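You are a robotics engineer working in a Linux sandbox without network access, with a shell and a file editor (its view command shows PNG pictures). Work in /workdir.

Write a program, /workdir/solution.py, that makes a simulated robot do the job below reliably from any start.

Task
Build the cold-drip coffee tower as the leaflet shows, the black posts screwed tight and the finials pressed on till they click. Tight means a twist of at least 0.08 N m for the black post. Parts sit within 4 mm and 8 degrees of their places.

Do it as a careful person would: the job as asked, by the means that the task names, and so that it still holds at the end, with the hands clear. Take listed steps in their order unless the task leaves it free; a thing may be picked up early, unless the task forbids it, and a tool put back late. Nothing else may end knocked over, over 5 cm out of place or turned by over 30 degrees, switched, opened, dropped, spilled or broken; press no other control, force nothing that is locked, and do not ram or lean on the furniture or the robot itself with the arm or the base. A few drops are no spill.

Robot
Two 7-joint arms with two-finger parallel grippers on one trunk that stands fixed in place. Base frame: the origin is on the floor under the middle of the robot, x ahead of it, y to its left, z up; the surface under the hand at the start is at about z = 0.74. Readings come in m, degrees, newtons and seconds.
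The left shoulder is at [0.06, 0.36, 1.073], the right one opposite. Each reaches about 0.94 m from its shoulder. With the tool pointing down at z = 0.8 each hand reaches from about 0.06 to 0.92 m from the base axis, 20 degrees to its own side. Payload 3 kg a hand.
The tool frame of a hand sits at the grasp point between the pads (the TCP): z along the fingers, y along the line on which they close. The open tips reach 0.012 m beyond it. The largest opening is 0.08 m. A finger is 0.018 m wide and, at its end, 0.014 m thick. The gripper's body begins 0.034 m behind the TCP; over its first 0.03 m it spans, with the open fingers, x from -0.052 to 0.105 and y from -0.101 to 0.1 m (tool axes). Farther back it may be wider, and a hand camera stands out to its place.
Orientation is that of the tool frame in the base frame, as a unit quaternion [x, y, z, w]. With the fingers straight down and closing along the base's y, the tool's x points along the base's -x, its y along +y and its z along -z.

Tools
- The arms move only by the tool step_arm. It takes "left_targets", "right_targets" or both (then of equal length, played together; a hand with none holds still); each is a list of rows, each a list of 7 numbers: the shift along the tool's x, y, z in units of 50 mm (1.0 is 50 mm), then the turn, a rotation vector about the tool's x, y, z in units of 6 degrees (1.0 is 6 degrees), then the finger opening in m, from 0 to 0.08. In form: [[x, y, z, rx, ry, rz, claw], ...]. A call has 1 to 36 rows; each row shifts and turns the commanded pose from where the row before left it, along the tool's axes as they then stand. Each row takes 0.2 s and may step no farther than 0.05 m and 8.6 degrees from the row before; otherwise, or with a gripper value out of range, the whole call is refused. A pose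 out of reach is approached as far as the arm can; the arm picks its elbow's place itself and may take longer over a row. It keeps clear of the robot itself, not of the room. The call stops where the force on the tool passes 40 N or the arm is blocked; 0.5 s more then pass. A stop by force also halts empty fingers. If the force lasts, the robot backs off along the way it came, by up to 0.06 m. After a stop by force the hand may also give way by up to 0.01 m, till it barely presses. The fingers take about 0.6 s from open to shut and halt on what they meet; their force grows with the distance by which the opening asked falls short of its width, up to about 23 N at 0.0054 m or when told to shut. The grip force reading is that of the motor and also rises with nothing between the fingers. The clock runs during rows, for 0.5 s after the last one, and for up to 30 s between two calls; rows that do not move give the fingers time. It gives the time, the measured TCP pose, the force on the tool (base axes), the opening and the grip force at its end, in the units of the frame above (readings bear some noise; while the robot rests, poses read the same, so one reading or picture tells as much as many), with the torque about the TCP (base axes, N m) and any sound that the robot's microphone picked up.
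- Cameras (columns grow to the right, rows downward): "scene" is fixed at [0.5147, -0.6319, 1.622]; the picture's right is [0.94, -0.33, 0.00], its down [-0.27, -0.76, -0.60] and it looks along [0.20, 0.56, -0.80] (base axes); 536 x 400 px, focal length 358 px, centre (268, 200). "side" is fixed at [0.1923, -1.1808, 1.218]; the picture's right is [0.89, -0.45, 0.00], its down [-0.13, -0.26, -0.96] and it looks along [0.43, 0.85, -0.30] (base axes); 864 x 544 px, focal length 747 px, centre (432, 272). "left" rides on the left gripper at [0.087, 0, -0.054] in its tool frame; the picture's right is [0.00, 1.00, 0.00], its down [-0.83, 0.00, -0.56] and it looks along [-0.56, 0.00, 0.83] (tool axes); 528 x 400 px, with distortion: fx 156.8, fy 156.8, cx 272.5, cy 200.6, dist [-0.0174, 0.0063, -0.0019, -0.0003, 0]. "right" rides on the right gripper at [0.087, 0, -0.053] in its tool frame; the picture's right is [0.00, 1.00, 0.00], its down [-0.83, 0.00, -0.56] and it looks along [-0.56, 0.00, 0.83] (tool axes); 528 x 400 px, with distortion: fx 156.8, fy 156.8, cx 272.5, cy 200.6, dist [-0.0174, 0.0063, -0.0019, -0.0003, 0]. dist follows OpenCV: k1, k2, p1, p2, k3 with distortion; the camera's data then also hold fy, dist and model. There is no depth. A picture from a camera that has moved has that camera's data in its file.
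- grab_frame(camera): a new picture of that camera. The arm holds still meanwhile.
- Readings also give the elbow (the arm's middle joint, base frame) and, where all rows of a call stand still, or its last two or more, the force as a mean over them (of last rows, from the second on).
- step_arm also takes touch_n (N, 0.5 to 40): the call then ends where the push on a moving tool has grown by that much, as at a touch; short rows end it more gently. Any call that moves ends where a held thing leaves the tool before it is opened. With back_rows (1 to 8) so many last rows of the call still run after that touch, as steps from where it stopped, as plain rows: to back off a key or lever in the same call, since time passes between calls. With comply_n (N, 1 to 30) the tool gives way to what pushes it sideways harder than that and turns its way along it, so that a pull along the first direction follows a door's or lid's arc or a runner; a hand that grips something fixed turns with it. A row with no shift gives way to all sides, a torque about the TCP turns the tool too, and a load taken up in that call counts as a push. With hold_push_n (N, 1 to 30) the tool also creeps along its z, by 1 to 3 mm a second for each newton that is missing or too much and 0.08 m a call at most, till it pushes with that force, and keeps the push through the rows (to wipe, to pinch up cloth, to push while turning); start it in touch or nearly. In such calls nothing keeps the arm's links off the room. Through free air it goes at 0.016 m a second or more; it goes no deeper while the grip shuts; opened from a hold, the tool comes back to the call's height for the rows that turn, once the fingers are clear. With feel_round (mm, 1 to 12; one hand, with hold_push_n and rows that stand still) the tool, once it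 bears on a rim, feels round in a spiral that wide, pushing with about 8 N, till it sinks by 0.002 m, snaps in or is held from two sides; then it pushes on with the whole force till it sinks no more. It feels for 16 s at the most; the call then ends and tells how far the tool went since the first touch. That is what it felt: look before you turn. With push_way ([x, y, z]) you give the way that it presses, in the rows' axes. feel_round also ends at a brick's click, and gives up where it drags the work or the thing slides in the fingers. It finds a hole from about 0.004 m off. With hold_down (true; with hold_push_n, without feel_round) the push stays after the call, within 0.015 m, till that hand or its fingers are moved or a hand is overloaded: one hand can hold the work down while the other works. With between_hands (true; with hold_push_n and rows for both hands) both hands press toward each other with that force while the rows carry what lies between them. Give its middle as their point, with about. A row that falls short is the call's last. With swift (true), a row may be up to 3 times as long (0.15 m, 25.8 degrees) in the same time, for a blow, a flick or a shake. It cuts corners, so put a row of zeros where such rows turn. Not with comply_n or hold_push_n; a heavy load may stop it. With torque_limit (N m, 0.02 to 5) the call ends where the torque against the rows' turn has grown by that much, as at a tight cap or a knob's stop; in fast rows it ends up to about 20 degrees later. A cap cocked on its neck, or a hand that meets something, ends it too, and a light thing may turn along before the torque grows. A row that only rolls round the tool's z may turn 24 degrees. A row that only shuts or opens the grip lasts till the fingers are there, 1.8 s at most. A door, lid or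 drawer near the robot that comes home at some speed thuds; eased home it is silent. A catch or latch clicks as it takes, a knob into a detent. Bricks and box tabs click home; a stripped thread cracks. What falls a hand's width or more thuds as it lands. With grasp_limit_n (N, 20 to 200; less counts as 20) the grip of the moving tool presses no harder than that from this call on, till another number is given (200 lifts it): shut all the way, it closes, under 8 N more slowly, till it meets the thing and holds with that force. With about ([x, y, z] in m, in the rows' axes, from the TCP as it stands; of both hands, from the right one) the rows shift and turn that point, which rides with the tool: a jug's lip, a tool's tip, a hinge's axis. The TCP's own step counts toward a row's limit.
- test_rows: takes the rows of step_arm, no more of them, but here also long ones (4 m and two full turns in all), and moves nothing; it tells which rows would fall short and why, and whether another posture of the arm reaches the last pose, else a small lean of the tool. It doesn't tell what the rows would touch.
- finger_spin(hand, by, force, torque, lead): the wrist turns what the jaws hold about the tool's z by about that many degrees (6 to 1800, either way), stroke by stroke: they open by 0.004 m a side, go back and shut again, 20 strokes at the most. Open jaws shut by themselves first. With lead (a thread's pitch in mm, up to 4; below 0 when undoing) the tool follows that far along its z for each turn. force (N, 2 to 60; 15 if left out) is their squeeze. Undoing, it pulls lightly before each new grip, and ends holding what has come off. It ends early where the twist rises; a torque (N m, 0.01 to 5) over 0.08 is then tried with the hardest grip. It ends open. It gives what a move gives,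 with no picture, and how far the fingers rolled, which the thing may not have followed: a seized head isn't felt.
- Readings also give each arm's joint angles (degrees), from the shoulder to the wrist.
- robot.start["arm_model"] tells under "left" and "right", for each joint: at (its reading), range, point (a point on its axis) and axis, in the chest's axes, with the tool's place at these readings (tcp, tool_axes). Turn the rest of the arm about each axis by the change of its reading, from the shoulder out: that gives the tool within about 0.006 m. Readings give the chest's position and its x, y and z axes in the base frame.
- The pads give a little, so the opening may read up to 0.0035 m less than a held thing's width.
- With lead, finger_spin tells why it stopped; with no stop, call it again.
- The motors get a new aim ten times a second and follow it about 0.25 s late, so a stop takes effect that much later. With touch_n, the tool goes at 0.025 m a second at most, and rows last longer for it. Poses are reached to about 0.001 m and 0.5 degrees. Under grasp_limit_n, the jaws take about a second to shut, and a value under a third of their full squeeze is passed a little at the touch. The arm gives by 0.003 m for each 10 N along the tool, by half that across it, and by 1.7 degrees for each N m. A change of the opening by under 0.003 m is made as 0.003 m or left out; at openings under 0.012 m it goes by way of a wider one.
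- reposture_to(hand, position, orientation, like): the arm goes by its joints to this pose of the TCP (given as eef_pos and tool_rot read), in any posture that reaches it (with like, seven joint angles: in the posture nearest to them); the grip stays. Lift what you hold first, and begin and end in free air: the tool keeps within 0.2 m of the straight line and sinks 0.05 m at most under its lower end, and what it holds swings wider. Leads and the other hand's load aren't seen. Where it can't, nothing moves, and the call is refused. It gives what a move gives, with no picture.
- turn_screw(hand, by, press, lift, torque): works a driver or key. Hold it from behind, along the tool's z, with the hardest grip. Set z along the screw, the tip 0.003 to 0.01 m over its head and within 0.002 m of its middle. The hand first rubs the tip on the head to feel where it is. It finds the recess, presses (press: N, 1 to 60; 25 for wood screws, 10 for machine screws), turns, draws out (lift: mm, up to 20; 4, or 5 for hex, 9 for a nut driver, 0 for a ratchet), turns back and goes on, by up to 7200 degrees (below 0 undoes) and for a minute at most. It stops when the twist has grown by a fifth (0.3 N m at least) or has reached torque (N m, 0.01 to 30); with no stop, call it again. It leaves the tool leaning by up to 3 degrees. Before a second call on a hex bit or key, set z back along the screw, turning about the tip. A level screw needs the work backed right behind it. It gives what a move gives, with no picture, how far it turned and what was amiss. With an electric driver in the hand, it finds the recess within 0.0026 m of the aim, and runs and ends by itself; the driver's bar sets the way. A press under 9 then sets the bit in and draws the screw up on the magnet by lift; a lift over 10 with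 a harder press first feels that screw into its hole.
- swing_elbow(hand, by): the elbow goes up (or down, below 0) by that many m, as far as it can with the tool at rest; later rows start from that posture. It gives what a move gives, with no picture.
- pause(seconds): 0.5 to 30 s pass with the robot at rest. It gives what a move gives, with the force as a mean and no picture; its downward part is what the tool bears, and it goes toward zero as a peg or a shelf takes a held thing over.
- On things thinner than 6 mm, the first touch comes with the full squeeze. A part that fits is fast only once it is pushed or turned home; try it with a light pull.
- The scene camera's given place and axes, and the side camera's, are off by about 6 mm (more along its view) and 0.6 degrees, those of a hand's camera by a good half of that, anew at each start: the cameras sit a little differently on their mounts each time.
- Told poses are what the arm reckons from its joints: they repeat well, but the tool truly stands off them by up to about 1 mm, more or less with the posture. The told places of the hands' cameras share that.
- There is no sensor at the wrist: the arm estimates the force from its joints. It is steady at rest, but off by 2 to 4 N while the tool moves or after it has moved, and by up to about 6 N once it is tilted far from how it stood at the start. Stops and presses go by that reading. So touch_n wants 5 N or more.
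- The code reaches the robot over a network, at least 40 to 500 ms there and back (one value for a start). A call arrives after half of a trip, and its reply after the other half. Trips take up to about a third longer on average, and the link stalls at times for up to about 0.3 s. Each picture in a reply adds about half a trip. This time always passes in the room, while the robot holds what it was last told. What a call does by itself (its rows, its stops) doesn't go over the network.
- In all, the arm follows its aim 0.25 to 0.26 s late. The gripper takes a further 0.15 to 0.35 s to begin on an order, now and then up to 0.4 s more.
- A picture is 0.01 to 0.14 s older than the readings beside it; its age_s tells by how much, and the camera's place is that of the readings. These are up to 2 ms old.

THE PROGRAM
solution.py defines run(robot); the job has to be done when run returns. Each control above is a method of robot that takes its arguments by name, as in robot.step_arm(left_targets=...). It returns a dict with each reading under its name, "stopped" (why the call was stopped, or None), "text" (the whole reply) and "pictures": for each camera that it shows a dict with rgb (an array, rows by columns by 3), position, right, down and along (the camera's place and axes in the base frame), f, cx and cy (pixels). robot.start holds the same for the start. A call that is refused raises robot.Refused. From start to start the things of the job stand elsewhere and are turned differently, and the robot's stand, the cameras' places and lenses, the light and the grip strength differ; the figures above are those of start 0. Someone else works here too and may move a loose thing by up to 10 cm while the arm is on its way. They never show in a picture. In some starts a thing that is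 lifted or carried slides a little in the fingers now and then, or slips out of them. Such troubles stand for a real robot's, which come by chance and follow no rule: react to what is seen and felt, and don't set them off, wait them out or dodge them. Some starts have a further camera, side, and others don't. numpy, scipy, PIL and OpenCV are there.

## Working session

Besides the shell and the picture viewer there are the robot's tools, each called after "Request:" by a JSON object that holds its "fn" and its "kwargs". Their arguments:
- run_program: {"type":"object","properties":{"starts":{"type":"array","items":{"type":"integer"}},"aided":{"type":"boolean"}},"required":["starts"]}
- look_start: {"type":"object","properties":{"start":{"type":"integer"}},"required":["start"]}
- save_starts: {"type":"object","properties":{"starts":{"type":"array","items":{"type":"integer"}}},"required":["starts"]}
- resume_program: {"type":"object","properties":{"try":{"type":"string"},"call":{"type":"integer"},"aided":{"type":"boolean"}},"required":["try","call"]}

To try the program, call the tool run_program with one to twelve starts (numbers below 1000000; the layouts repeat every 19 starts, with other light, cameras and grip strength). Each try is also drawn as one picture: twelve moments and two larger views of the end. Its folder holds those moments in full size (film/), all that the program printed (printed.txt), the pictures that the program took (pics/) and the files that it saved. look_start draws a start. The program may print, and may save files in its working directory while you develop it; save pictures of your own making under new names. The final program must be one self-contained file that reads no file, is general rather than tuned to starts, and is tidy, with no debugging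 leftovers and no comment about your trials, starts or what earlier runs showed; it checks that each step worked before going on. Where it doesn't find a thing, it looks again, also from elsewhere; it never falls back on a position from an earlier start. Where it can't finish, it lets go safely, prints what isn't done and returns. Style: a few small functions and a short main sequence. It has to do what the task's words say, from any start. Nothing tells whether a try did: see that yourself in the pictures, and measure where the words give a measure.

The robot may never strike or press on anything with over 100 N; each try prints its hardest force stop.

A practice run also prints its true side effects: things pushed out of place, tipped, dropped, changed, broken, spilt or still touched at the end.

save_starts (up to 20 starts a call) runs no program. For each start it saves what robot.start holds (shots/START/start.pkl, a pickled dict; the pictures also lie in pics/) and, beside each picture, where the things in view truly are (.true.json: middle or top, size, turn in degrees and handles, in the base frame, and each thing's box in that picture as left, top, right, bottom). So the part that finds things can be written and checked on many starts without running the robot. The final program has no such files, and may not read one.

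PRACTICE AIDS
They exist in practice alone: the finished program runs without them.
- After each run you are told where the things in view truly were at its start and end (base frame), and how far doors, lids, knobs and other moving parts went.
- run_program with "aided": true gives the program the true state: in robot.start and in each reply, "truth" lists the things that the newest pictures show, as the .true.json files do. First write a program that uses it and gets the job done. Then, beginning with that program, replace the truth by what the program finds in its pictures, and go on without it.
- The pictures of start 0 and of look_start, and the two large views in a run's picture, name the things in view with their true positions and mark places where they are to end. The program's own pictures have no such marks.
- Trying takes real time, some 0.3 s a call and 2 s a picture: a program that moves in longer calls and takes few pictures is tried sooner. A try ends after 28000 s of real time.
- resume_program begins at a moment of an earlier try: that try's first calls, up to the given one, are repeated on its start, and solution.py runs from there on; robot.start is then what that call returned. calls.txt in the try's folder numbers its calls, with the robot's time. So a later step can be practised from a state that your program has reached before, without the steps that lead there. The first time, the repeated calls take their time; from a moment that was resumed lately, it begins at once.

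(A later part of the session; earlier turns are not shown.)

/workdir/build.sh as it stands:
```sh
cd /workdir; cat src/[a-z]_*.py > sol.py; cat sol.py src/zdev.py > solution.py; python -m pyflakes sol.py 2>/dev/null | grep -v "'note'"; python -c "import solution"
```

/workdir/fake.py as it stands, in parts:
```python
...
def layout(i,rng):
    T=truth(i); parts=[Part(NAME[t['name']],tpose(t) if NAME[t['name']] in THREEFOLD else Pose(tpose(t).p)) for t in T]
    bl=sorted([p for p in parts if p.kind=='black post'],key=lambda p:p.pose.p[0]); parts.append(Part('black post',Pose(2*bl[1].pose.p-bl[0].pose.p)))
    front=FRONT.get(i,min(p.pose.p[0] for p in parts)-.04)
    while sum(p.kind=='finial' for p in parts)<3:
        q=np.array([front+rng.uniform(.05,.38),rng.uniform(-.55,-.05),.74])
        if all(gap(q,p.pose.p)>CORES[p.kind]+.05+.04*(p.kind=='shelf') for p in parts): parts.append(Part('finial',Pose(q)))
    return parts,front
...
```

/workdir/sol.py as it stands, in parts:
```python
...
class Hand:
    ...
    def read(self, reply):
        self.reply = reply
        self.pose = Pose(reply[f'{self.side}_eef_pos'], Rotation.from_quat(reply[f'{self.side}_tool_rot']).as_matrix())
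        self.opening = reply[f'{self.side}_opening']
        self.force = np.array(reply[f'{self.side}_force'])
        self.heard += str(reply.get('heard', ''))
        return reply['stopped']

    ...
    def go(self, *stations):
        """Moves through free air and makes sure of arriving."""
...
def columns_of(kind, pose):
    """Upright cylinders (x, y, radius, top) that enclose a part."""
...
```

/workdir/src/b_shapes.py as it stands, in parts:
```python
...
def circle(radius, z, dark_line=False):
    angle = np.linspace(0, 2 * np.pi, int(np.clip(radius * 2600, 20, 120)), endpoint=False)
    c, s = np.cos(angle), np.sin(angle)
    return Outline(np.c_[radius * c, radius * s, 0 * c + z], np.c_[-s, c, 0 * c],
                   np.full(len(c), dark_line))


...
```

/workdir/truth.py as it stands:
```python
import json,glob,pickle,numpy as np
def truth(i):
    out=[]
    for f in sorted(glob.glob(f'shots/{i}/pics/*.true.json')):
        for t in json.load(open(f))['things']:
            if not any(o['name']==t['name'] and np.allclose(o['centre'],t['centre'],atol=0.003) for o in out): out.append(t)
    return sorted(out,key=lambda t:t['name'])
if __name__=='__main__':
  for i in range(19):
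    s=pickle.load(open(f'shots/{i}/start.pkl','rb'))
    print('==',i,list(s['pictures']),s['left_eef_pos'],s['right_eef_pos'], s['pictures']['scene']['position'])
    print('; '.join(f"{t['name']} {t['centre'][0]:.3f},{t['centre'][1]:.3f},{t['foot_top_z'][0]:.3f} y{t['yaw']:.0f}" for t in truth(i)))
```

```bash
cd /workdir; cat src/g_job.py; cat src/zdev.py; cat fake.py
```

```text
# ---------------------------------------------------------------- the bench

def seats(kind, z, corners=False):
    return [(kind, pose) for _, pose in on_corners(None, z * MM)] if corners else [(kind, Pose(UP * z * MM))]


STEPS = (seats('black post', 20, True) + seats('carafe', 20) + seats('shelf', 124) + seats('cup', 120)
         + seats('filter', 123) + seats('sprinkler', 174) + seats('brass post', 134, True) + seats('shelf', 220)
         + seats('finial', 231, True) + seats('flask', 216) + seats('lid', 306) + seats('needle', 215))
LEFT_HANDED = ('black post', 'brass post', 'shelf')


class Bench:
    """The two hands, the parts on the table and the tower."""

    def __init__(self, robot):
        self.robot = robot
        self.left, self.right = Hand(robot, 'left'), Hand(robot, 'right')
        self.parts, self.built, self.holders = [], [], []
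        self.base = self.edges = self.walls = None

    def hand_for(self, kind):
        return self.left if kind in LEFT_HANDED else self.right

    def of_kind(self, kind):
        return [part for part in self.parts if part.kind == kind]

    def tower(self):
        return Group(SHAPES['base'].members + [(SHAPES[kind], seat) for kind, seat in self.built])

    def room(self, without=(), built=None):
        things = [(part.kind, part.pose) for part in self.parts + [self.base] if part not in without]
        things += [(kind, self.base.pose @ seat) for kind, seat in (self.built if built is None else built)]
        return Room(np.array([column for thing in things for column in columns_of(*thing)] + self.holders), *self.walls)


def park(bench, hand):
    if gap(hand.pose.p, hand.rest.p) > 0.01:
        travel(bench, hand, hand.rest)


def travel(bench, hand, goal):
    """Goes up, across and down to the goal, with the other hand out of the way."""
    if goal is not hand.rest:
        park(bench, bench.left if hand is bench.right else bench.right)
    hang = 0.015 if hand.load is None else GRIPS[hand.load.kind].height
    height = travel_height(hand.pose.p, goal.p, bench.room().columns, hang) if bench.base else 1.0
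    up, over = (hand.drawn_in(Pose(at_height(pose.p, max(height, pose.p[2])), pose.R)) for pose in (hand.pose, goal))
    hand.go(*[up] * (height > hand.pose.p[2] + 0.002), *[over] * (height > goal.p[2] + 0.002), goal)


# ---------------------------------------------------------------- finding the parts

def calibrate(bench, hand, kind, pose):
    """Finds how the hand's camera sits on its mount, from looks at one part from several sides."""
    views = []
    for twist, z in ((120, 1.0), (120, 0.91), (40, 0.91), (-40, 0.91), (-120, 0.91)):
        high = hand.drawn_in(tool_pose(at_height(pose.p, 1.0), hand.azimuth(pose.p) + (twist - 45) * hand.sign))
        hand.go(Pose(at_height(high.p, z), high.R)) if views else travel(bench, hand, high)
        views.append(hand.look())
    pose = measure(kind, pose.p, views, 0.01).pose
    result = fit(SHAPES[kind], pose, views, [0.005, 0.005, 0.0003, 0, 0, 3], (8, 6, 4, 3, 2, 2, 2),
                 [0.003, 0.003, 0.004, 0.5, 0.5, 0.5])
    if result.support < 0.5:
        raise Trouble(f'the {hand.side} camera does not show the {kind} clearly')
    hand.mount = hand.mount @ result.camera
    return views


def survey(bench):
    """Looks the table over, calibrates the hand cameras on the way and finds the parts."""
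    everything, low, high = [], (0.3, -0.8), (1.04, 0.62)
    for hand, kind, stations in (
            (bench.right, 'base', ((0.53, -0.52, 0), (0.76, -0.52, 60), (0.76, -0.3, 120), (0.53, -0.3, 0),
                                   (0.53, -0.08, 0), (0.74, -0.08, 120))),
            (bench.left, 'shelf', ((0.53, 0.36, 0), (0.76, 0.38, -90), (0.76, 0.14, -120), (0.53, 0.12, 0)))):
        views = []
        for x, y, yaw in stations:
            travel(bench, hand, tool_pose([x, y, 1.0], yaw))
            views.append(hand.look())
        chart = Map(views, low, high)
        bench.edges = bench.edges or chart.table_edges()
        found = search(chart, kind, 1, [], bench.edges)
        if not found:
            raise Trouble(f'no {kind} is to be seen')
        views += calibrate(bench, hand, kind, found[0])
        for view in views:
            view.camera = told_camera(view.picture) @ hand.mount
        everything += views
    chart = Map(everything, low, high)
    for kind, count in COUNTS.items():
        others = [(part.kind, part.pose) for part in bench.parts]
        bench.parts += [Part(kind, pose) for pose in search(chart, kind, count, others, bench.edges)]
    bench.base = bench.parts.pop(0)
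    bench.holders = [(*part.pose.p[:2], 0.035, TABLE + RACK) for part in bench.parts if part.kind in RACKED]
    bench.walls = bench.edges[0] + 0.45, max(part.pose.p[1] for part in bench.parts) + 0.11


def find_again(bench, kind, near):
    """Looks all round a place for a part that is missing."""
    hand = min(bench.left, bench.right, key=lambda hand: gap(hand.shoulder, near))
    views = []
    for twist in (-110, 0, 110):
        goal = tool_pose(at_height(near, 0.95), hand.azimuth(near) + (twist - 45) * hand.sign)
        height = max(0.95, travel_height(near, near, bench.room().columns, 0.015))
        travel(bench, hand, hand.drawn_in(Pose(at_height(near, height), goal.R)))
        views.append(hand.look())
    others = [(part.kind, part.pose) for part in bench.parts + [bench.base]]
    found = search(Map(views, near - 0.25, near + 0.25), kind, 1, others, bench.edges)
    note('again', kind, [pose.p for pose in found])
    if not found:
        raise Lost(f'the {kind} is not to be found')
    bench.parts.append(Part(kind, found[0]))


class Lost(Exception):
    """The job cannot go on."""


class Missing(Trouble):
    def __init__(self, kind, near, what):
        super().__init__(f'the {kind} {what}')
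        self.kind, self.near = kind, near


# ---------------------------------------------------------------- taking and setting down

def take(bench, part, plan):
    """Looks at a part from close by and grips it."""
    hand, shape, grip = plan.hand, SHAPES[part.kind], GRIPS[part.kind]
    tool_on_part = part.pose.inverse() @ plan.take
    hand.claw = OPEN
    travel(bench, hand, hand.drawn_in(plan.take.shifted(UP * (shape.height - grip.height + 0.035))))
    result = fit(shape, part.pose, [hand.look()], [0.005, 0.005, 0, 0, 0, 3 * (part.kind in THREEFOLD)])
    note('take', part.kind, result, part.pose)
    if result.support < 0.3:
        bench.parts.remove(part)
        raise Missing(part.kind, part.pose.p, 'is not where it was')
    part.pose = result.pose
    tool = part.pose @ tool_on_part
    hand.claw = min(OPEN, grip.width + (0.012 if part.kind == 'base' else 0.018))
    hand.go(tool.shifted(UP * (shape.height - grip.height + 0.017)))
    if hand.move(tool, step=0.005, touch_n=10):
        raise Trouble(f'the fingers met something at the {part.kind}')
    hand.grip(0)
    if abs(hand.opening - grip.width) > 0.003:
        raise Trouble(f'the {part.kind} is not between the fingers')
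    hand.load = Part(part.kind, hand.pose.inverse() @ part.pose)


def carry(bench, part, plan, lift):
    """Takes a part to a little over where the plan puts it, and measures how it sits in the hand."""
    hand = plan.hand
    take(bench, part, plan)
    bench.parts.remove(part)
    hand.move(hand.pose.shifted(UP * 0.03), step=0.015)
    travel(bench, hand, hand.drawn_in(plan.put.shifted(UP * lift + 0.012 * heading(tool_yaw(plan.put)))))
    view = hand.look()
    if hand.opening < GRIPS[part.kind].width - 0.004:
        hand.load = None
        raise Missing(part.kind, hand.pose.p, 'has slipped out of the fingers')
    along_fingers = upright(hand.pose.p, tool_yaw(hand.pose))
    inside = along_fingers.inverse() @ hand.pose @ hand.load.pose
    result = fit(Group([(SHAPES[part.kind], inside)]), along_fingers, [view],
                 [0.002, 0.002, 0.001, 0.3, 1, 2 * (part.kind == 'shelf')])
    held = result.pose @ inside
    note('held', part.kind, result, along_fingers, held)
    hand.load.pose = hand.pose.inverse() @ held
    view.cover([held.apply(hull) for hull in SHAPES[part.kind].hulls()])
    return view


def tool_for(hand, target):
    """The tool pose nearest to the present one that sets the held part upright at the target."""
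    held = hand.pose @ hand.load.pose
    spin = wrap(held.yaw - target.yaw, 120) if hand.load.kind == 'shelf' else 0
    return upright(target.p, held.yaw - spin) @ hand.load.pose.inverse()


def lower(hand, tool, entry):
    """Feels its way down from entry over the tool pose, and tells how far over it the hand stopped."""
    hand.go(tool.shifted(UP * (entry + 0.004)))
    hand.move(tool.shifted(-UP * 0.004), step=0.0025, touch_n=8)
    return hand.pose.p[2] - tool.p[2]


def let_go(hand):
    kind, hand.load = hand.load.kind, None
    hand.grip(GRIPS[kind].width + (0.005 if kind == 'filter' else 0.012))
    hand.rise(SHAPES[kind].height - GRIPS[kind].height + 0.035)


def move_aside(bench, part, keep_clear=()):
    """Sets a part down on a free spot from which its hand can take it straight from above."""
    hand, radius = bench.hand_for(part.kind), SHAPES[part.kind].radius
    room = bench.room([part])
    plans = []
    for spot in grid_around(part.pose.p, 0.3, 0.02):
        free = np.min(np.hypot(*(room.columns[:, :2] - spot[:2]).T) - room.columns[:, 2]) - radius
        if (free > 0.035 and bench.edges[0] + radius + 0.02 < spot[0] < bench.edges[0] + 0.38
                and spot[1] > bench.edges[1] + 0.08 and 0.35 < gap(spot, hand.shoulder) < 0.75
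                and distances(bench.base.pose.p[None], hand.shoulder, spot)[0] > 0.19
                and all(distances(spot[None], *way)[0] > 0.11 + radius and gap(spot, way[1]) > 0.19 for way in keep_clear)
                and all(gap(spot, plan.put.p) > 0.04 for plan, _ in plans)):
            target = Pose(spot, part.pose.R)
            plan = min((plan_carry(mover, part, target, room) for mover in (bench.left, bench.right)),
                       key=lambda plan: plan.cost)
            if plan.put is None:
                break
            plans.append((plan._replace(cost=plan.cost + gap(spot, part.pose.p) + max(0, 0.07 - free) * 10), target))
            if len(plans) == 8:
                break
    if not plans:
        raise Lost(f'there is no way to move the {part.kind}')
    plan, target = min(plans, key=lambda entry: entry[0].cost)
    note('aside', part.kind, plan)
    carry(bench, part, plan, 0.02)
    height = lower(plan.hand, tool_for(plan.hand, target), 0.004)
    note('down', part.kind, plan.hand, height)
    part.pose = upright(target.p, (plan.hand.pose @ plan.hand.load.pose).yaw * (part.kind == 'shelf'))
    bench.parts.append(part)
    let_go(plan.hand)


# ---------------------------------------------------------------- making room

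def within_reach(bench, pose, margin):
    """Whether the left hand can screw on all posts, and the right hand fill the tower, at this pose."""
    studs = [pose.apply(POST_CIRCLE * heading(corner)) for corner in CORNERS]
    return (max(gap(stud, bench.left.shoulder) for stud in studs) < 0.795 - margin
            and gap(pose.p, bench.right.shoulder) < 0.78 - margin)


def in_the_way(bench, site, margin=0.015):
    return [part for part in bench.parts
            if any(distances(np.array([column]), bench.base.pose.p, site)[0] < DISC.radius + column[2] + margin
                   for column in columns_of(part.kind, part.pose) + [(*part.pose.p[:2], 0.03, 0)] * (part.kind in RACKED))]


def choose_site(bench):
    """The nearest place for the base within both hands' reach, with the fewest things in the way."""
    sites = []
    for site in grid_around(bench.base.pose.p, 0.24, 0.01):
        if (0.66 < gap(site, bench.left.shoulder) < 0.725 and gap(site, bench.right.shoulder) < 0.76
                and site[0] > bench.edges[0] + 0.11):
            blocking = in_the_way(bench, site)
            near = [part for part in bench.parts if gap(part.pose.p, site) < 0.15]
            sites.append((gap(site, bench.base.pose.p) + 0.01 * len(near)
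                          + sum(9 if part.kind in RACKED else 0.04 for part in blocking), site))
    return min(sites, key=lambda entry: entry[0])[1]


def slide_base(bench, site):
    """Draws the base to the site by the stud that leads the way."""
    base = bench.base
    shift = site - base.pose.p
    stud = max((base.pose.apply(POST_CIRCLE * heading(corner)) for corner in CORNERS), key=lambda stud: stud @ shift)
    room, plans = bench.room([base]), []
    for hand, yaw in itertools.product((bench.left, bench.right), range(0, 360, 15)):
        ends = [tool_pose(stud + UP * GRIPS['base'].height + way, yaw) for way in (0, shift)]
        if all(hand.reaches(end) for end in ends):
            free = min(clearance(hand, ends[0].shifted(share * shift), room) for share in (0, 0.25, 0.5, 0.75, 1))
            plans.append(Plan(max(0, 0.02 - free) * 100 + abs(hand.twist(ends[0])) / 900, hand, *ends))
    if not plans:
        raise Lost('the base is out of reach')
    plan = min(plans, key=lambda plan: plan.cost)
    note('slide', 'base', plan)
    take(bench, base, plan)
    plan.hand.move(plan.hand.pose.shifted(shift), step=0.005, touch_n=20)
    note('slid', 'base', plan.hand, 0)
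    base.pose = plan.hand.pose @ plan.hand.load.pose
    let_go(plan.hand)
    plan.hand.claw = OPEN
    views = []
    for _ in range(2):
        travel(bench, plan.hand, plan.hand.drawn_in(tool_pose(
            at_height(base.pose.p, 0.9), plan.hand.azimuth(base.pose.p) - 90 * len(views) * plan.hand.sign)))
        views.append(plan.hand.look())
    result = fit(SHAPES['base'], search(Map(views, site - 0.2, site + 0.2), 'base', 1, [], bench.edges)[0], views,
                 [0.003, 0.003, 0, 0, 0, 3])
    note('after', 'base', result, base.pose)
    base.pose = result.pose


def bring_base_near(bench):
    for _ in range(8):
        if within_reach(bench, bench.base.pose, 0):
            return
        site = choose_site(bench)
        blocking = in_the_way(bench, site)
        if blocking:
            move_aside(bench, max(blocking, key=lambda part: SHAPES[part.kind].height), [(bench.base.pose.p, site)])
        else:
            slide_base(bench, site)
    raise Lost('the base does not get within reach')


def plan_step(bench, part, number, without=()):
    kind, seat = STEPS[number]
    room = bench.room([part, *without], STEPS[:number])
    return plan_carry(bench.hand_for(kind), part, bench.base.pose @ seat, room, GRIPS[kind].entry,
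                      [0] if kind in UPRIGHT_ONLY else PITCHES[:3])


def tidy_up(bench):
    """Moves the parts that will be out of reach, or too near to the tower, when their turn comes."""
    for part in sorted(bench.parts, key=lambda part: -SHAPES[part.kind].height):
        number = max(number for number, (kind, _) in enumerate(STEPS) if kind == part.kind)
        earlier = [other for other in bench.parts if other.kind in dict(STEPS[:number])]
        if part.kind not in RACKED and plan_step(bench, part, number, earlier).cost > FAIR:
            move_aside(bench, part)


# ---------------------------------------------------------------- building

SEARCH = np.array([(0, 0), (-1.8, 0), (1.8, 0), (0, 1.8), (0, -1.8), (-3.5, 0), (3.5, 0)]) * MM


def follow_tower(bench, view):
    result = fit(bench.tower(), bench.base.pose, [view], [0.004, 0.004, 0, 0, 0, 3])
    note('tower', 'base', result, bench.base.pose)
    bench.base.pose = result.pose


def seat_part(hand, target):
    """Lowers the held part onto its seat, trying a little to each side where it catches."""
    grip = GRIPS[hand.load.kind]
    tool = tool_for(hand, target)
    for x, y in SEARCH:
        height = lower(hand, tool.shifted(turn(UP * tool_yaw(tool)) @ [x, y, 0]), grip.entry)
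        note('down', hand.load.kind, hand, height)
        if height < (grip.rest + grip.entry) / 2 and height < grip.rest + 0.004:
            return
        hand.move(Pose(at_height(hand.pose.p, tool.p[2] + grip.entry + 0.004), tool.R), step=0.005)
    raise Lost(f'the {hand.load.kind} does not go into its place')


def screw_tight(bench, hand):
    for _ in range(4):
        if hand.read(bench.robot.finger_spin(hand=hand.side, by=1800, force=20, torque=0.12, lead=1)):
            return
    raise Lost('the black post does not get tight')


def press_finial(hand, top):
    """Presses with the shut fingertips till the finial clicks."""
    tool = Pose(top - 0.012 * hand.pose.R[:, 2], hand.pose.R)
    hand.grip(0)
    for force in (24, 30, 36):
        hand.go(tool.shifted(UP * 0.006))
        hand.move(tool.shifted(-UP * 0.012), step=0.001, touch_n=force)
        note('pressed', hand.heard, hand, hand.pose.p[2] - tool.p[2])
        if 'snap' in hand.heard:
            return hand.go(tool.shifted(UP * 0.025))
    raise Lost('the finial does not click')


def install(bench, number):
    kind, seat = STEPS[number]
    plan, part = min(((plan_step(bench, part, number), part) for part in bench.of_kind(kind)),
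                     key=lambda entry: entry[0].cost)
    note('plan', kind, plan)
    if plan.cost > FAIR and kind not in RACKED:
        move_aside(bench, part)
        plan = plan_step(bench, part, number)
        note('plan', kind, plan)
    hand = plan.hand
    follow_tower(bench, carry(bench, part, plan, GRIPS[kind].entry + 0.012))
    hand.heard = ''
    seat_part(hand, bench.base.pose @ seat)
    if kind == 'black post':
        screw_tight(bench, hand)
    top = (hand.pose @ hand.load.pose).apply(UP * SHAPES[kind].height)
    let_go(hand)
    bench.built.append((kind, seat))
    if kind == 'finial':
        press_finial(hand, top)
    hand.grip(OPEN)
    follow_tower(bench, hand.look())


def persist(bench, action, *arguments):
    for _ in range(3):
        try:
            return action(bench, *arguments)
        except Missing as trouble:
            print(trouble)
            for hand in (bench.left, bench.right):
                hand.claw = OPEN
            find_again(bench, trouble.kind, trouble.near)
    raise Lost('too many tries')


def run(robot):
    bench = Bench(robot)
    survey(bench)
    note('survey', '', bench)
    persist(bench, bring_base_near)
    persist(bench, tidy_up)
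    for number in range(len(STEPS)):
        persist(bench, install, number)
    for hand in (bench.left, bench.right):
        park(bench, hand)


# ================================================================ development harness
import sys, pickle, time, traceback
np.set_printoptions(precision=1, suppress=True, linewidth=200)
NAME={'tower base':'base','three-armed shelf':'shelf','brass finial':'finial','ceramic filter':'filter','sprinkler plate':'sprinkler','flask lid':'lid','drip needle':'needle','small carafe':'carafe','grounds cup':'cup','water flask':'flask','black post':'black post','brass post':'brass post'}
REC={'pics':[],'fits':[],'truth':[],'states':{}}
class Proxy:
    def __init__(s,r): s.r=r; s.start=r.start; s.Refused=r.Refused; s.n=0; s.truth=r.start.get('truth',[]); s.clock=0
    def __getattr__(s,name):
        def call(**kw):
            rep=getattr(s.r,name)(**kw); s.n+=1; s.clock=rep.get('clock',s.clock)
            if 'truth' in rep: s.truth=rep['truth'] if isinstance(rep['truth'],list) else rep['truth'].get('things',[])
            if name=='grab_frame':
                REC['pics'].append(dict(rep['pictures'][kw['camera']],call=s.n,side=kw['camera'],truth=s.truth)); rep['pictures'][kw['camera']]['no']=len(REC['pics'])-1
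            else:
                extra={k:v for k,v in rep.items() if not k.startswith(('left','right','chest')) and k not in('text','clock','pictures','truth','stopped','taken')}
                why=rep['stopped']
                if why and 'as much as was asked' in why: why=None
                if why or extra: print('   #%d %.0fs'%(s.n,s.clock),name,(why or '')[:150],extra)
            return rep
        return call
def tpose(t):
    p=np.array([*t['centre'][:2],t['foot_top_z'][0]]); k=NAME[t['name']]
    if k=='shelf': p-=0.016*heading(t['yaw']+90)
    return upright(p,t['yaw']+90)
def vs_truth(kind,pose):
    c=[t for t in PX.truth if NAME.get(t['name'])==kind]
    if not c: return ''
    t=min(c,key=lambda t:np.linalg.norm(tpose(t).p-pose.p)); q=tpose(t)
    if np.linalg.norm(q.p-pose.p)>0.04: return ''
    return 'err %s tilt %s'%((pose.p-q.p)*1e3,t['tilt'])+(' yaw %.1f'%wrap(pose.yaw-q.yaw,120) if kind in('base','shelf') else '')
_fit=fit
def fit(shape,pose,views,*a,**k):
    r=_fit(shape,pose,views,*a,**k)
    if len(views)==1: REC['fits'].append((views[0].picture['no'],pickle.dumps(shape_key(shape)),(pose.p,pose.R),(r.pose.p,r.pose.R),r.support))
    return r
def shape_key(shape):
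    if isinstance(shape,Group): return [(shape_key(s),(p.p,p.R)) for s,p in shape.members]
    return [k for k,v in dict(SHAPES,DISC=DISC,STUD=STUD).items() if v is shape][0]
_view=View.__init__
def _vinit(s,picture,mount,tool,opening):
    _view(s,picture,mount,tool,opening); REC['pics'][picture['no']].update(tool=(tool.p,tool.R),open=opening,mount=(mount.p,mount.R))
View.__init__=_vinit
def note(tag,kind,*a):
    h='#%d %.0fs %s %s'%(PX.n,PX.clock,tag,kind)
    if a and isinstance(a[0],Fit):
        d=a[1].inverse()@a[0].pose
        print(h,'pic',len(REC['pics'])-1,'sup %.2f'%a[0].support,'moved',d.p*1e3,turn_of(d.R),vs_truth(kind,a[2] if len(a)>2 else a[0].pose))
    elif a and isinstance(a[0],Hand):
        hd=a[0]; print(h,'f',hd.force,'open %.1f'%(hd.opening*1e3),'height %.1f'%(a[1]*1e3))
    elif a and isinstance(a[0],Plan):
        p=a[0]; print('=====',h,'cost %.2f'%p.cost,p.hand.side,*(('take',p.take.p*1e3,'yaw %.0f'%tool_yaw(p.take),'put',p.put.p*1e3,'yaw %.0f pitch %.0f'%(wrap(tool_yaw(p.put)),180-p.put.lean)) if p.take and p.put else ()))
    elif a and isinstance(a[0],Bench):
        b=a[0]; REC['states']['survey']=dict(edges=b.edges,parts=[(p.kind,p.pose.p,p.pose.R) for p in [b.base]+b.parts]); print(h,np.array(b.edges)*1e3,[(hd.mount.p*1e3,turn_of(hd.mount.R)) for hd in (b.left,b.right)])
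        for p in [b.base]+b.parts: print('     ',p.kind,p.pose.p*1e3,'%.0f'%p.pose.yaw,vs_truth(p.kind,p.pose))
    else: print(h,*a)
_run=run
def run(robot):
    global PX
    out=sys.stdout; sys.stdout=open('log.txt','w',buffering=1); PX=Proxy(robot); t0=time.time()
    try: _run(PX)
    except Exception: traceback.print_exc(file=sys.stdout); print('FAILED',traceback.format_exc().split('\n')[-2][:150],file=out)
    finally:
        print('wall %.0f sim %.0f calls %d'%(time.time()-t0,PX.clock,PX.n))
        for p in REC['pics']: p['rgb']=cv2.imencode('.png',np.asarray(p['rgb']))[1]
        pickle.dump(REC,open('rec.pkl','wb')); sys.stdout=out
# kinematic dry run of the planner on known layouts, no pictures
import sol, sys, pickle, time
from dv import *
from truth import truth
np.set_printoptions(precision=0,suppress=True)
class Fake:
    Refused=ValueError
    def __init__(s,start):
        s.start=dict(start); s.rep=dict(start); s.t=0
    def step_arm(s,touch_n=None,**kw):
        (k,rows),=kw.items(); side=k.split('_')[0]; assert 1<=len(rows)<=36
        P=Pose(s.rep[side+'_eef_pos'],Rotation.from_quat(s.rep[side+'_tool_rot']).as_matrix())
        for r in rows:
            assert np.linalg.norm(r[:3])<=1 and np.linalg.norm(r[3:6])*6<=8.6,r
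            P=P@Pose(np.array(r[:3])*.05,turn(np.array(r[3:6])*6)); s.check(side,P,r[6])
        s.t+=.2*len(rows)+.8
        s.rep=dict(s.rep,**{side+'_eef_pos':P.p,side+'_tool_rot':Rotation.from_matrix(P.R).as_quat(),side+'_opening':rows[-1][6]})
        return s.rep
    def check(s,side,P,op):
        h=getattr(s.b,side); c=clearance(h,P,s.b.room([s.cur])._replace(back=9,left=9))
        if h.spare_reach(P)<0.002 or abs(h.twist(P))>160 or c<0.003: s.bad.add('%s:reach%.0f,tw%.0f,clear%.0f'%(s.cur.kind if s.cur else '',min(0,h.spare_reach(P)*1e3-2),abs(h.twist(P))>160,min(3,c*1e3)))
def take(bench,part,plan):
    h=plan.hand; F=bench.robot; sol.travel(bench,h,h.drawn_in(plan.take.shifted(UP*(SHAPES[part.kind].height-GRIPS[part.kind].height+.035)))); F.cur=part; h.go(plan.take); h.load=Part(part.kind,h.pose.inverse()@part.pose)
def carry(bench,part,plan,lift):
    h=plan.hand; take(bench,part,plan); bench.parts.remove(part); h.rise(.03); sol.travel(bench,h,h.drawn_in(plan.put.shifted(UP*lift+0.012*heading(tool_yaw(plan.put)))))
def lower(h,tool,e): h.go(tool); return 0
_slide=sol.slide_base
def note(tag,kind,*a):
    if a and isinstance(a[0],Plan):
        p=a[0]
        if tag!='plan' or p.cost>2.2: LOG.append('%s %s %.1f%s'%(tag,kind,p.cost,(' p%.0f'%(180-p.put.lean) if p.put else '')+(' %s%.0fmm'%(p.hand.side[0],gap(p.put.p,p.take.p)*1e3) if tag!='plan' else '')))
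sol.take=take; sol.carry=carry; sol.lower=lower; sol.note=note; sol.follow_tower=lambda *a:0; sol.screw_tight=lambda *a:0; sol.press_finial=lambda *a:0; Hand.look=lambda s:0
sol.Map=lambda *a:0; sol.search=lambda *a:[B.base.pose]; sol.fit=lambda sh,p,*a:Fit(p,1,None)
FRONT={0:.48,1:.49,2:.49,3:.39,4:.44,5:.38,6:.48,10:.49,11:.49,13:.38}
import os
def layout(i,rng):
    T=truth(i); parts=[Part(NAME[t['name']],tpose(t) if NAME[t['name']] in THREEFOLD else Pose(tpose(t).p)) for t in T]
    bl=sorted([p for p in parts if p.kind=='black post'],key=lambda p:p.pose.p[0]); parts.append(Part('black post',Pose(2*bl[1].pose.p-bl[0].pose.p)))
    front=FRONT.get(i,min(p.pose.p[0] for p in parts)-.04)
    while sum(p.kind=='finial' for p in parts)<3:
        q=np.array([front+rng.uniform(.05,.38),rng.uniform(-.55,-.05),.74])
        if all(gap(q,p.pose.p)>CORES[p.kind]+.05+.04*(p.kind=='shelf') for p in parts): parts.append(Part('finial',Pose(q)))
    return parts,front
if __name__=='__main__':
  for i in map(int,sys.argv[1:]):
    rng=np.random.default_rng(i); LOG=[]; t0=time.time()
    parts,front=layout(i%19,rng)
    F=Fake(pickle.load(open(f'shots/{i%19}/start.pkl','rb'))); B=F.b=Bench(F); F.cur=None; F.bad=set()
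    B.base=[p for p in parts if p.kind=='base'][0]; B.parts=[p for p in parts if p is not B.base]; B.edges=(front,min(p.pose.p[1] for p in parts)-.1,.6)
    B.holders=[(*p.pose.p[:2],.035,.752) for p in B.parts if p.kind in RACKED]; B.walls=front+.45,max(p.pose.p[1] for p in parts)+.11
    try:
        sol.bring_base_near(B); sol.tidy_up(B)
        for n in range(len(STEPS)): sol.install(B,n)
    except Exception as e:
        import traceback; LOG.append('EXC %r %s'%(e,traceback.format_exc().split('\n')[-4:-2]))
    print(i,'%.0fs cpu%.0f'%(F.t,time.time()-t0),'; '.join(LOG),sorted(F.bad) or '',flush=True)
```

```bash
cd /workdir; python - <<'E'
import re
p='src/g_job.py'; s=open(p).read()
s=s.replace("""    hand.go(*[up] * (height > hand.pose.p[2] + 0.002), *[over] * (height > goal.p[2] + 0.002), goal)
""","""    hand.go(*(high for high, low in ((up, hand.pose), (over, goal)) if height > low.p[2] + 0.002), goal)
""")
open(p,'w').write(s)
E
sh build.sh; time python fake.py 0 1 2 3 4 5 6 7 8 9 > f1.txt 2>&1 & python fake.py 10 11 12 13 14 15 16 17 18 > f2.txt 2>&1; wait; cat f1.txt f2.txt | cut -c1-420
```

```text
0 310s cpu2 slide base 0.0 p0 r81mm 
1 0s cpu0 EXC Lost('there is no way to move the carafe') ['  File "/workdir/sol.py", line 976, in move_aside', "    raise Lost(f'there is no way to move the {part.kind}')"] 
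2 327s cpu4 slide base 0.0 p0 r10mm; aside carafe 2.6 p20 r297mm; aside lid 20.6 p40 r255mm ['lid:reach-18,tw0,clear3', 'lid:reach-21,tw0,clear3', 'lid:reach-27,tw0,clear3', 'lid:reach-34,tw0,clear3', 'lid:reach-37,tw0,clear3', 'lid:reach-44,tw0,clear3', 'lid:reach-45,tw0,clear3', 'lid:reach-52,tw0,clear3', 'lid:reach-53,tw0,clear3', 'lid:reach-59,tw0,clear3', 'lid:reach-60,tw0,clear3', 'lid:reach-63,tw0,clear3', 'li
3 295s cpu2  
4 309s cpu2 slide base 0.0 p0 r58mm 
5 305s cpu3 slide base 0.0 p0 r36mm; aside lid 12.0 p20 r234mm ['lid:reach0,tw0,clear2']
6 350s cpu7 aside sprinkler 0.3 p0 r126mm; slide base 0.0 p0 r133mm; aside carafe 2.4 p20 r117mm; aside finial 5.0 p40 r89mm; aside finial 24.9 p10 r204mm ['carafe:reach-10,tw0,clear3', 'carafe:reach-12,tw0,clear3', 'carafe:reach-14,tw0,clear3', 'carafe:reach-16,tw0,clear3', 'carafe:reach-17,tw0,clear3', 'carafe:reach-18,tw0,clear3', 'carafe:reach-19,tw0,clear3', 'carafe:reach-5,tw0,clear3', 'carafe:reach-6,tw0,clear
7 315s cpu4 slide base 0.0 p0 l28mm; aside finial 23.4 p20 r100mm ['base:reach0,tw0,clear-4', 'finial:reach0,tw0,clear-4']
8 302s cpu3 aside finial 26.8 p20 r301mm ['finial:reach0,tw0,clear-5']
9 296s cpu2 aside finial 2.0 p10 r333mm 
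10 19s cpu1 slide base 0.0 p0 r85mm; EXC Lost('there is no way to move the filter') ['  File "/workdir/sol.py", line 976, in move_aside', "    raise Lost(f'there is no way to move the {part.kind}')"] 
11 342s cpu4 aside cup 0.4 p0 r272mm; aside finial 0.6 p0 r291mm; slide base 0.0 p0 r184mm; aside carafe 2.5 p20 r333mm 
12 287s cpu2  
13 279s cpu2  
14 287s cpu2 slide base 0.0 p0 l22mm 
15 276s cpu2  
16 310s cpu4 aside filter 1.5 p10 r85mm; aside finial 2.7 p20 r333mm 
17 299s cpu2 slide base 0.0 p0 r36mm 
18 0s cpu0 EXC Lost('there is no way to move the shelf') ['  File "/workdir/sol.py", line 976, in move_aside', "    raise Lost(f'there is no way to move the {part.kind}')"] 
real	0m29.208s
user	0m28.996s
sys	0m0.072s
```

```bash
cd /workdir; cat > plot.py <<'E'
import sys
from fake import *
def draw(i,parts,front,S=700):
    im=np.full((int(.75*S),int(1.4*S),3),255,np.uint8)
    def px(p): return (int((0.65-p[1])*S),int((1.05-p[0])*S))
    for sh,c in (((.06,.36),(0,0,255)),((.06,-.36),(255,0,0))):
        cv2.circle(im,px(sh),int(.8*S),c,1); cv2.circle(im,px(sh),int(.9*S),c,1)
    cv2.line(im,px((front,1)),px((front,-1)),(0,0,0),1)
    for p in parts:
        for col in columns_of(p.kind,p.pose): cv2.circle(im,px(col),int(col[2]*S),(0,120,0),1)
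        if p.kind not in('black post','brass post'): cv2.putText(im,p.kind[:5],px(p.pose.p),0,.4,(0,0,0),1)
    cv2.putText(im,str(i),(10,30),0,1,(0,0,0),2)
    return im
if __name__=='__main__':
    ims=[draw(i,*layout(i%19,np.random.default_rng(i)),S=480) for i in map(int,sys.argv[1:])]
    while len(ims)%3: ims.append(ims[0]*0)
    cv2.imwrite('pics/lay.png',np.vstack([np.hstack(ims[k:k+3]) for k in range(0,len(ims),3)]))
E
python plot.py 0 1 2 5 6 7 8 9 10 11 16 18
```

```text
(no output)
```

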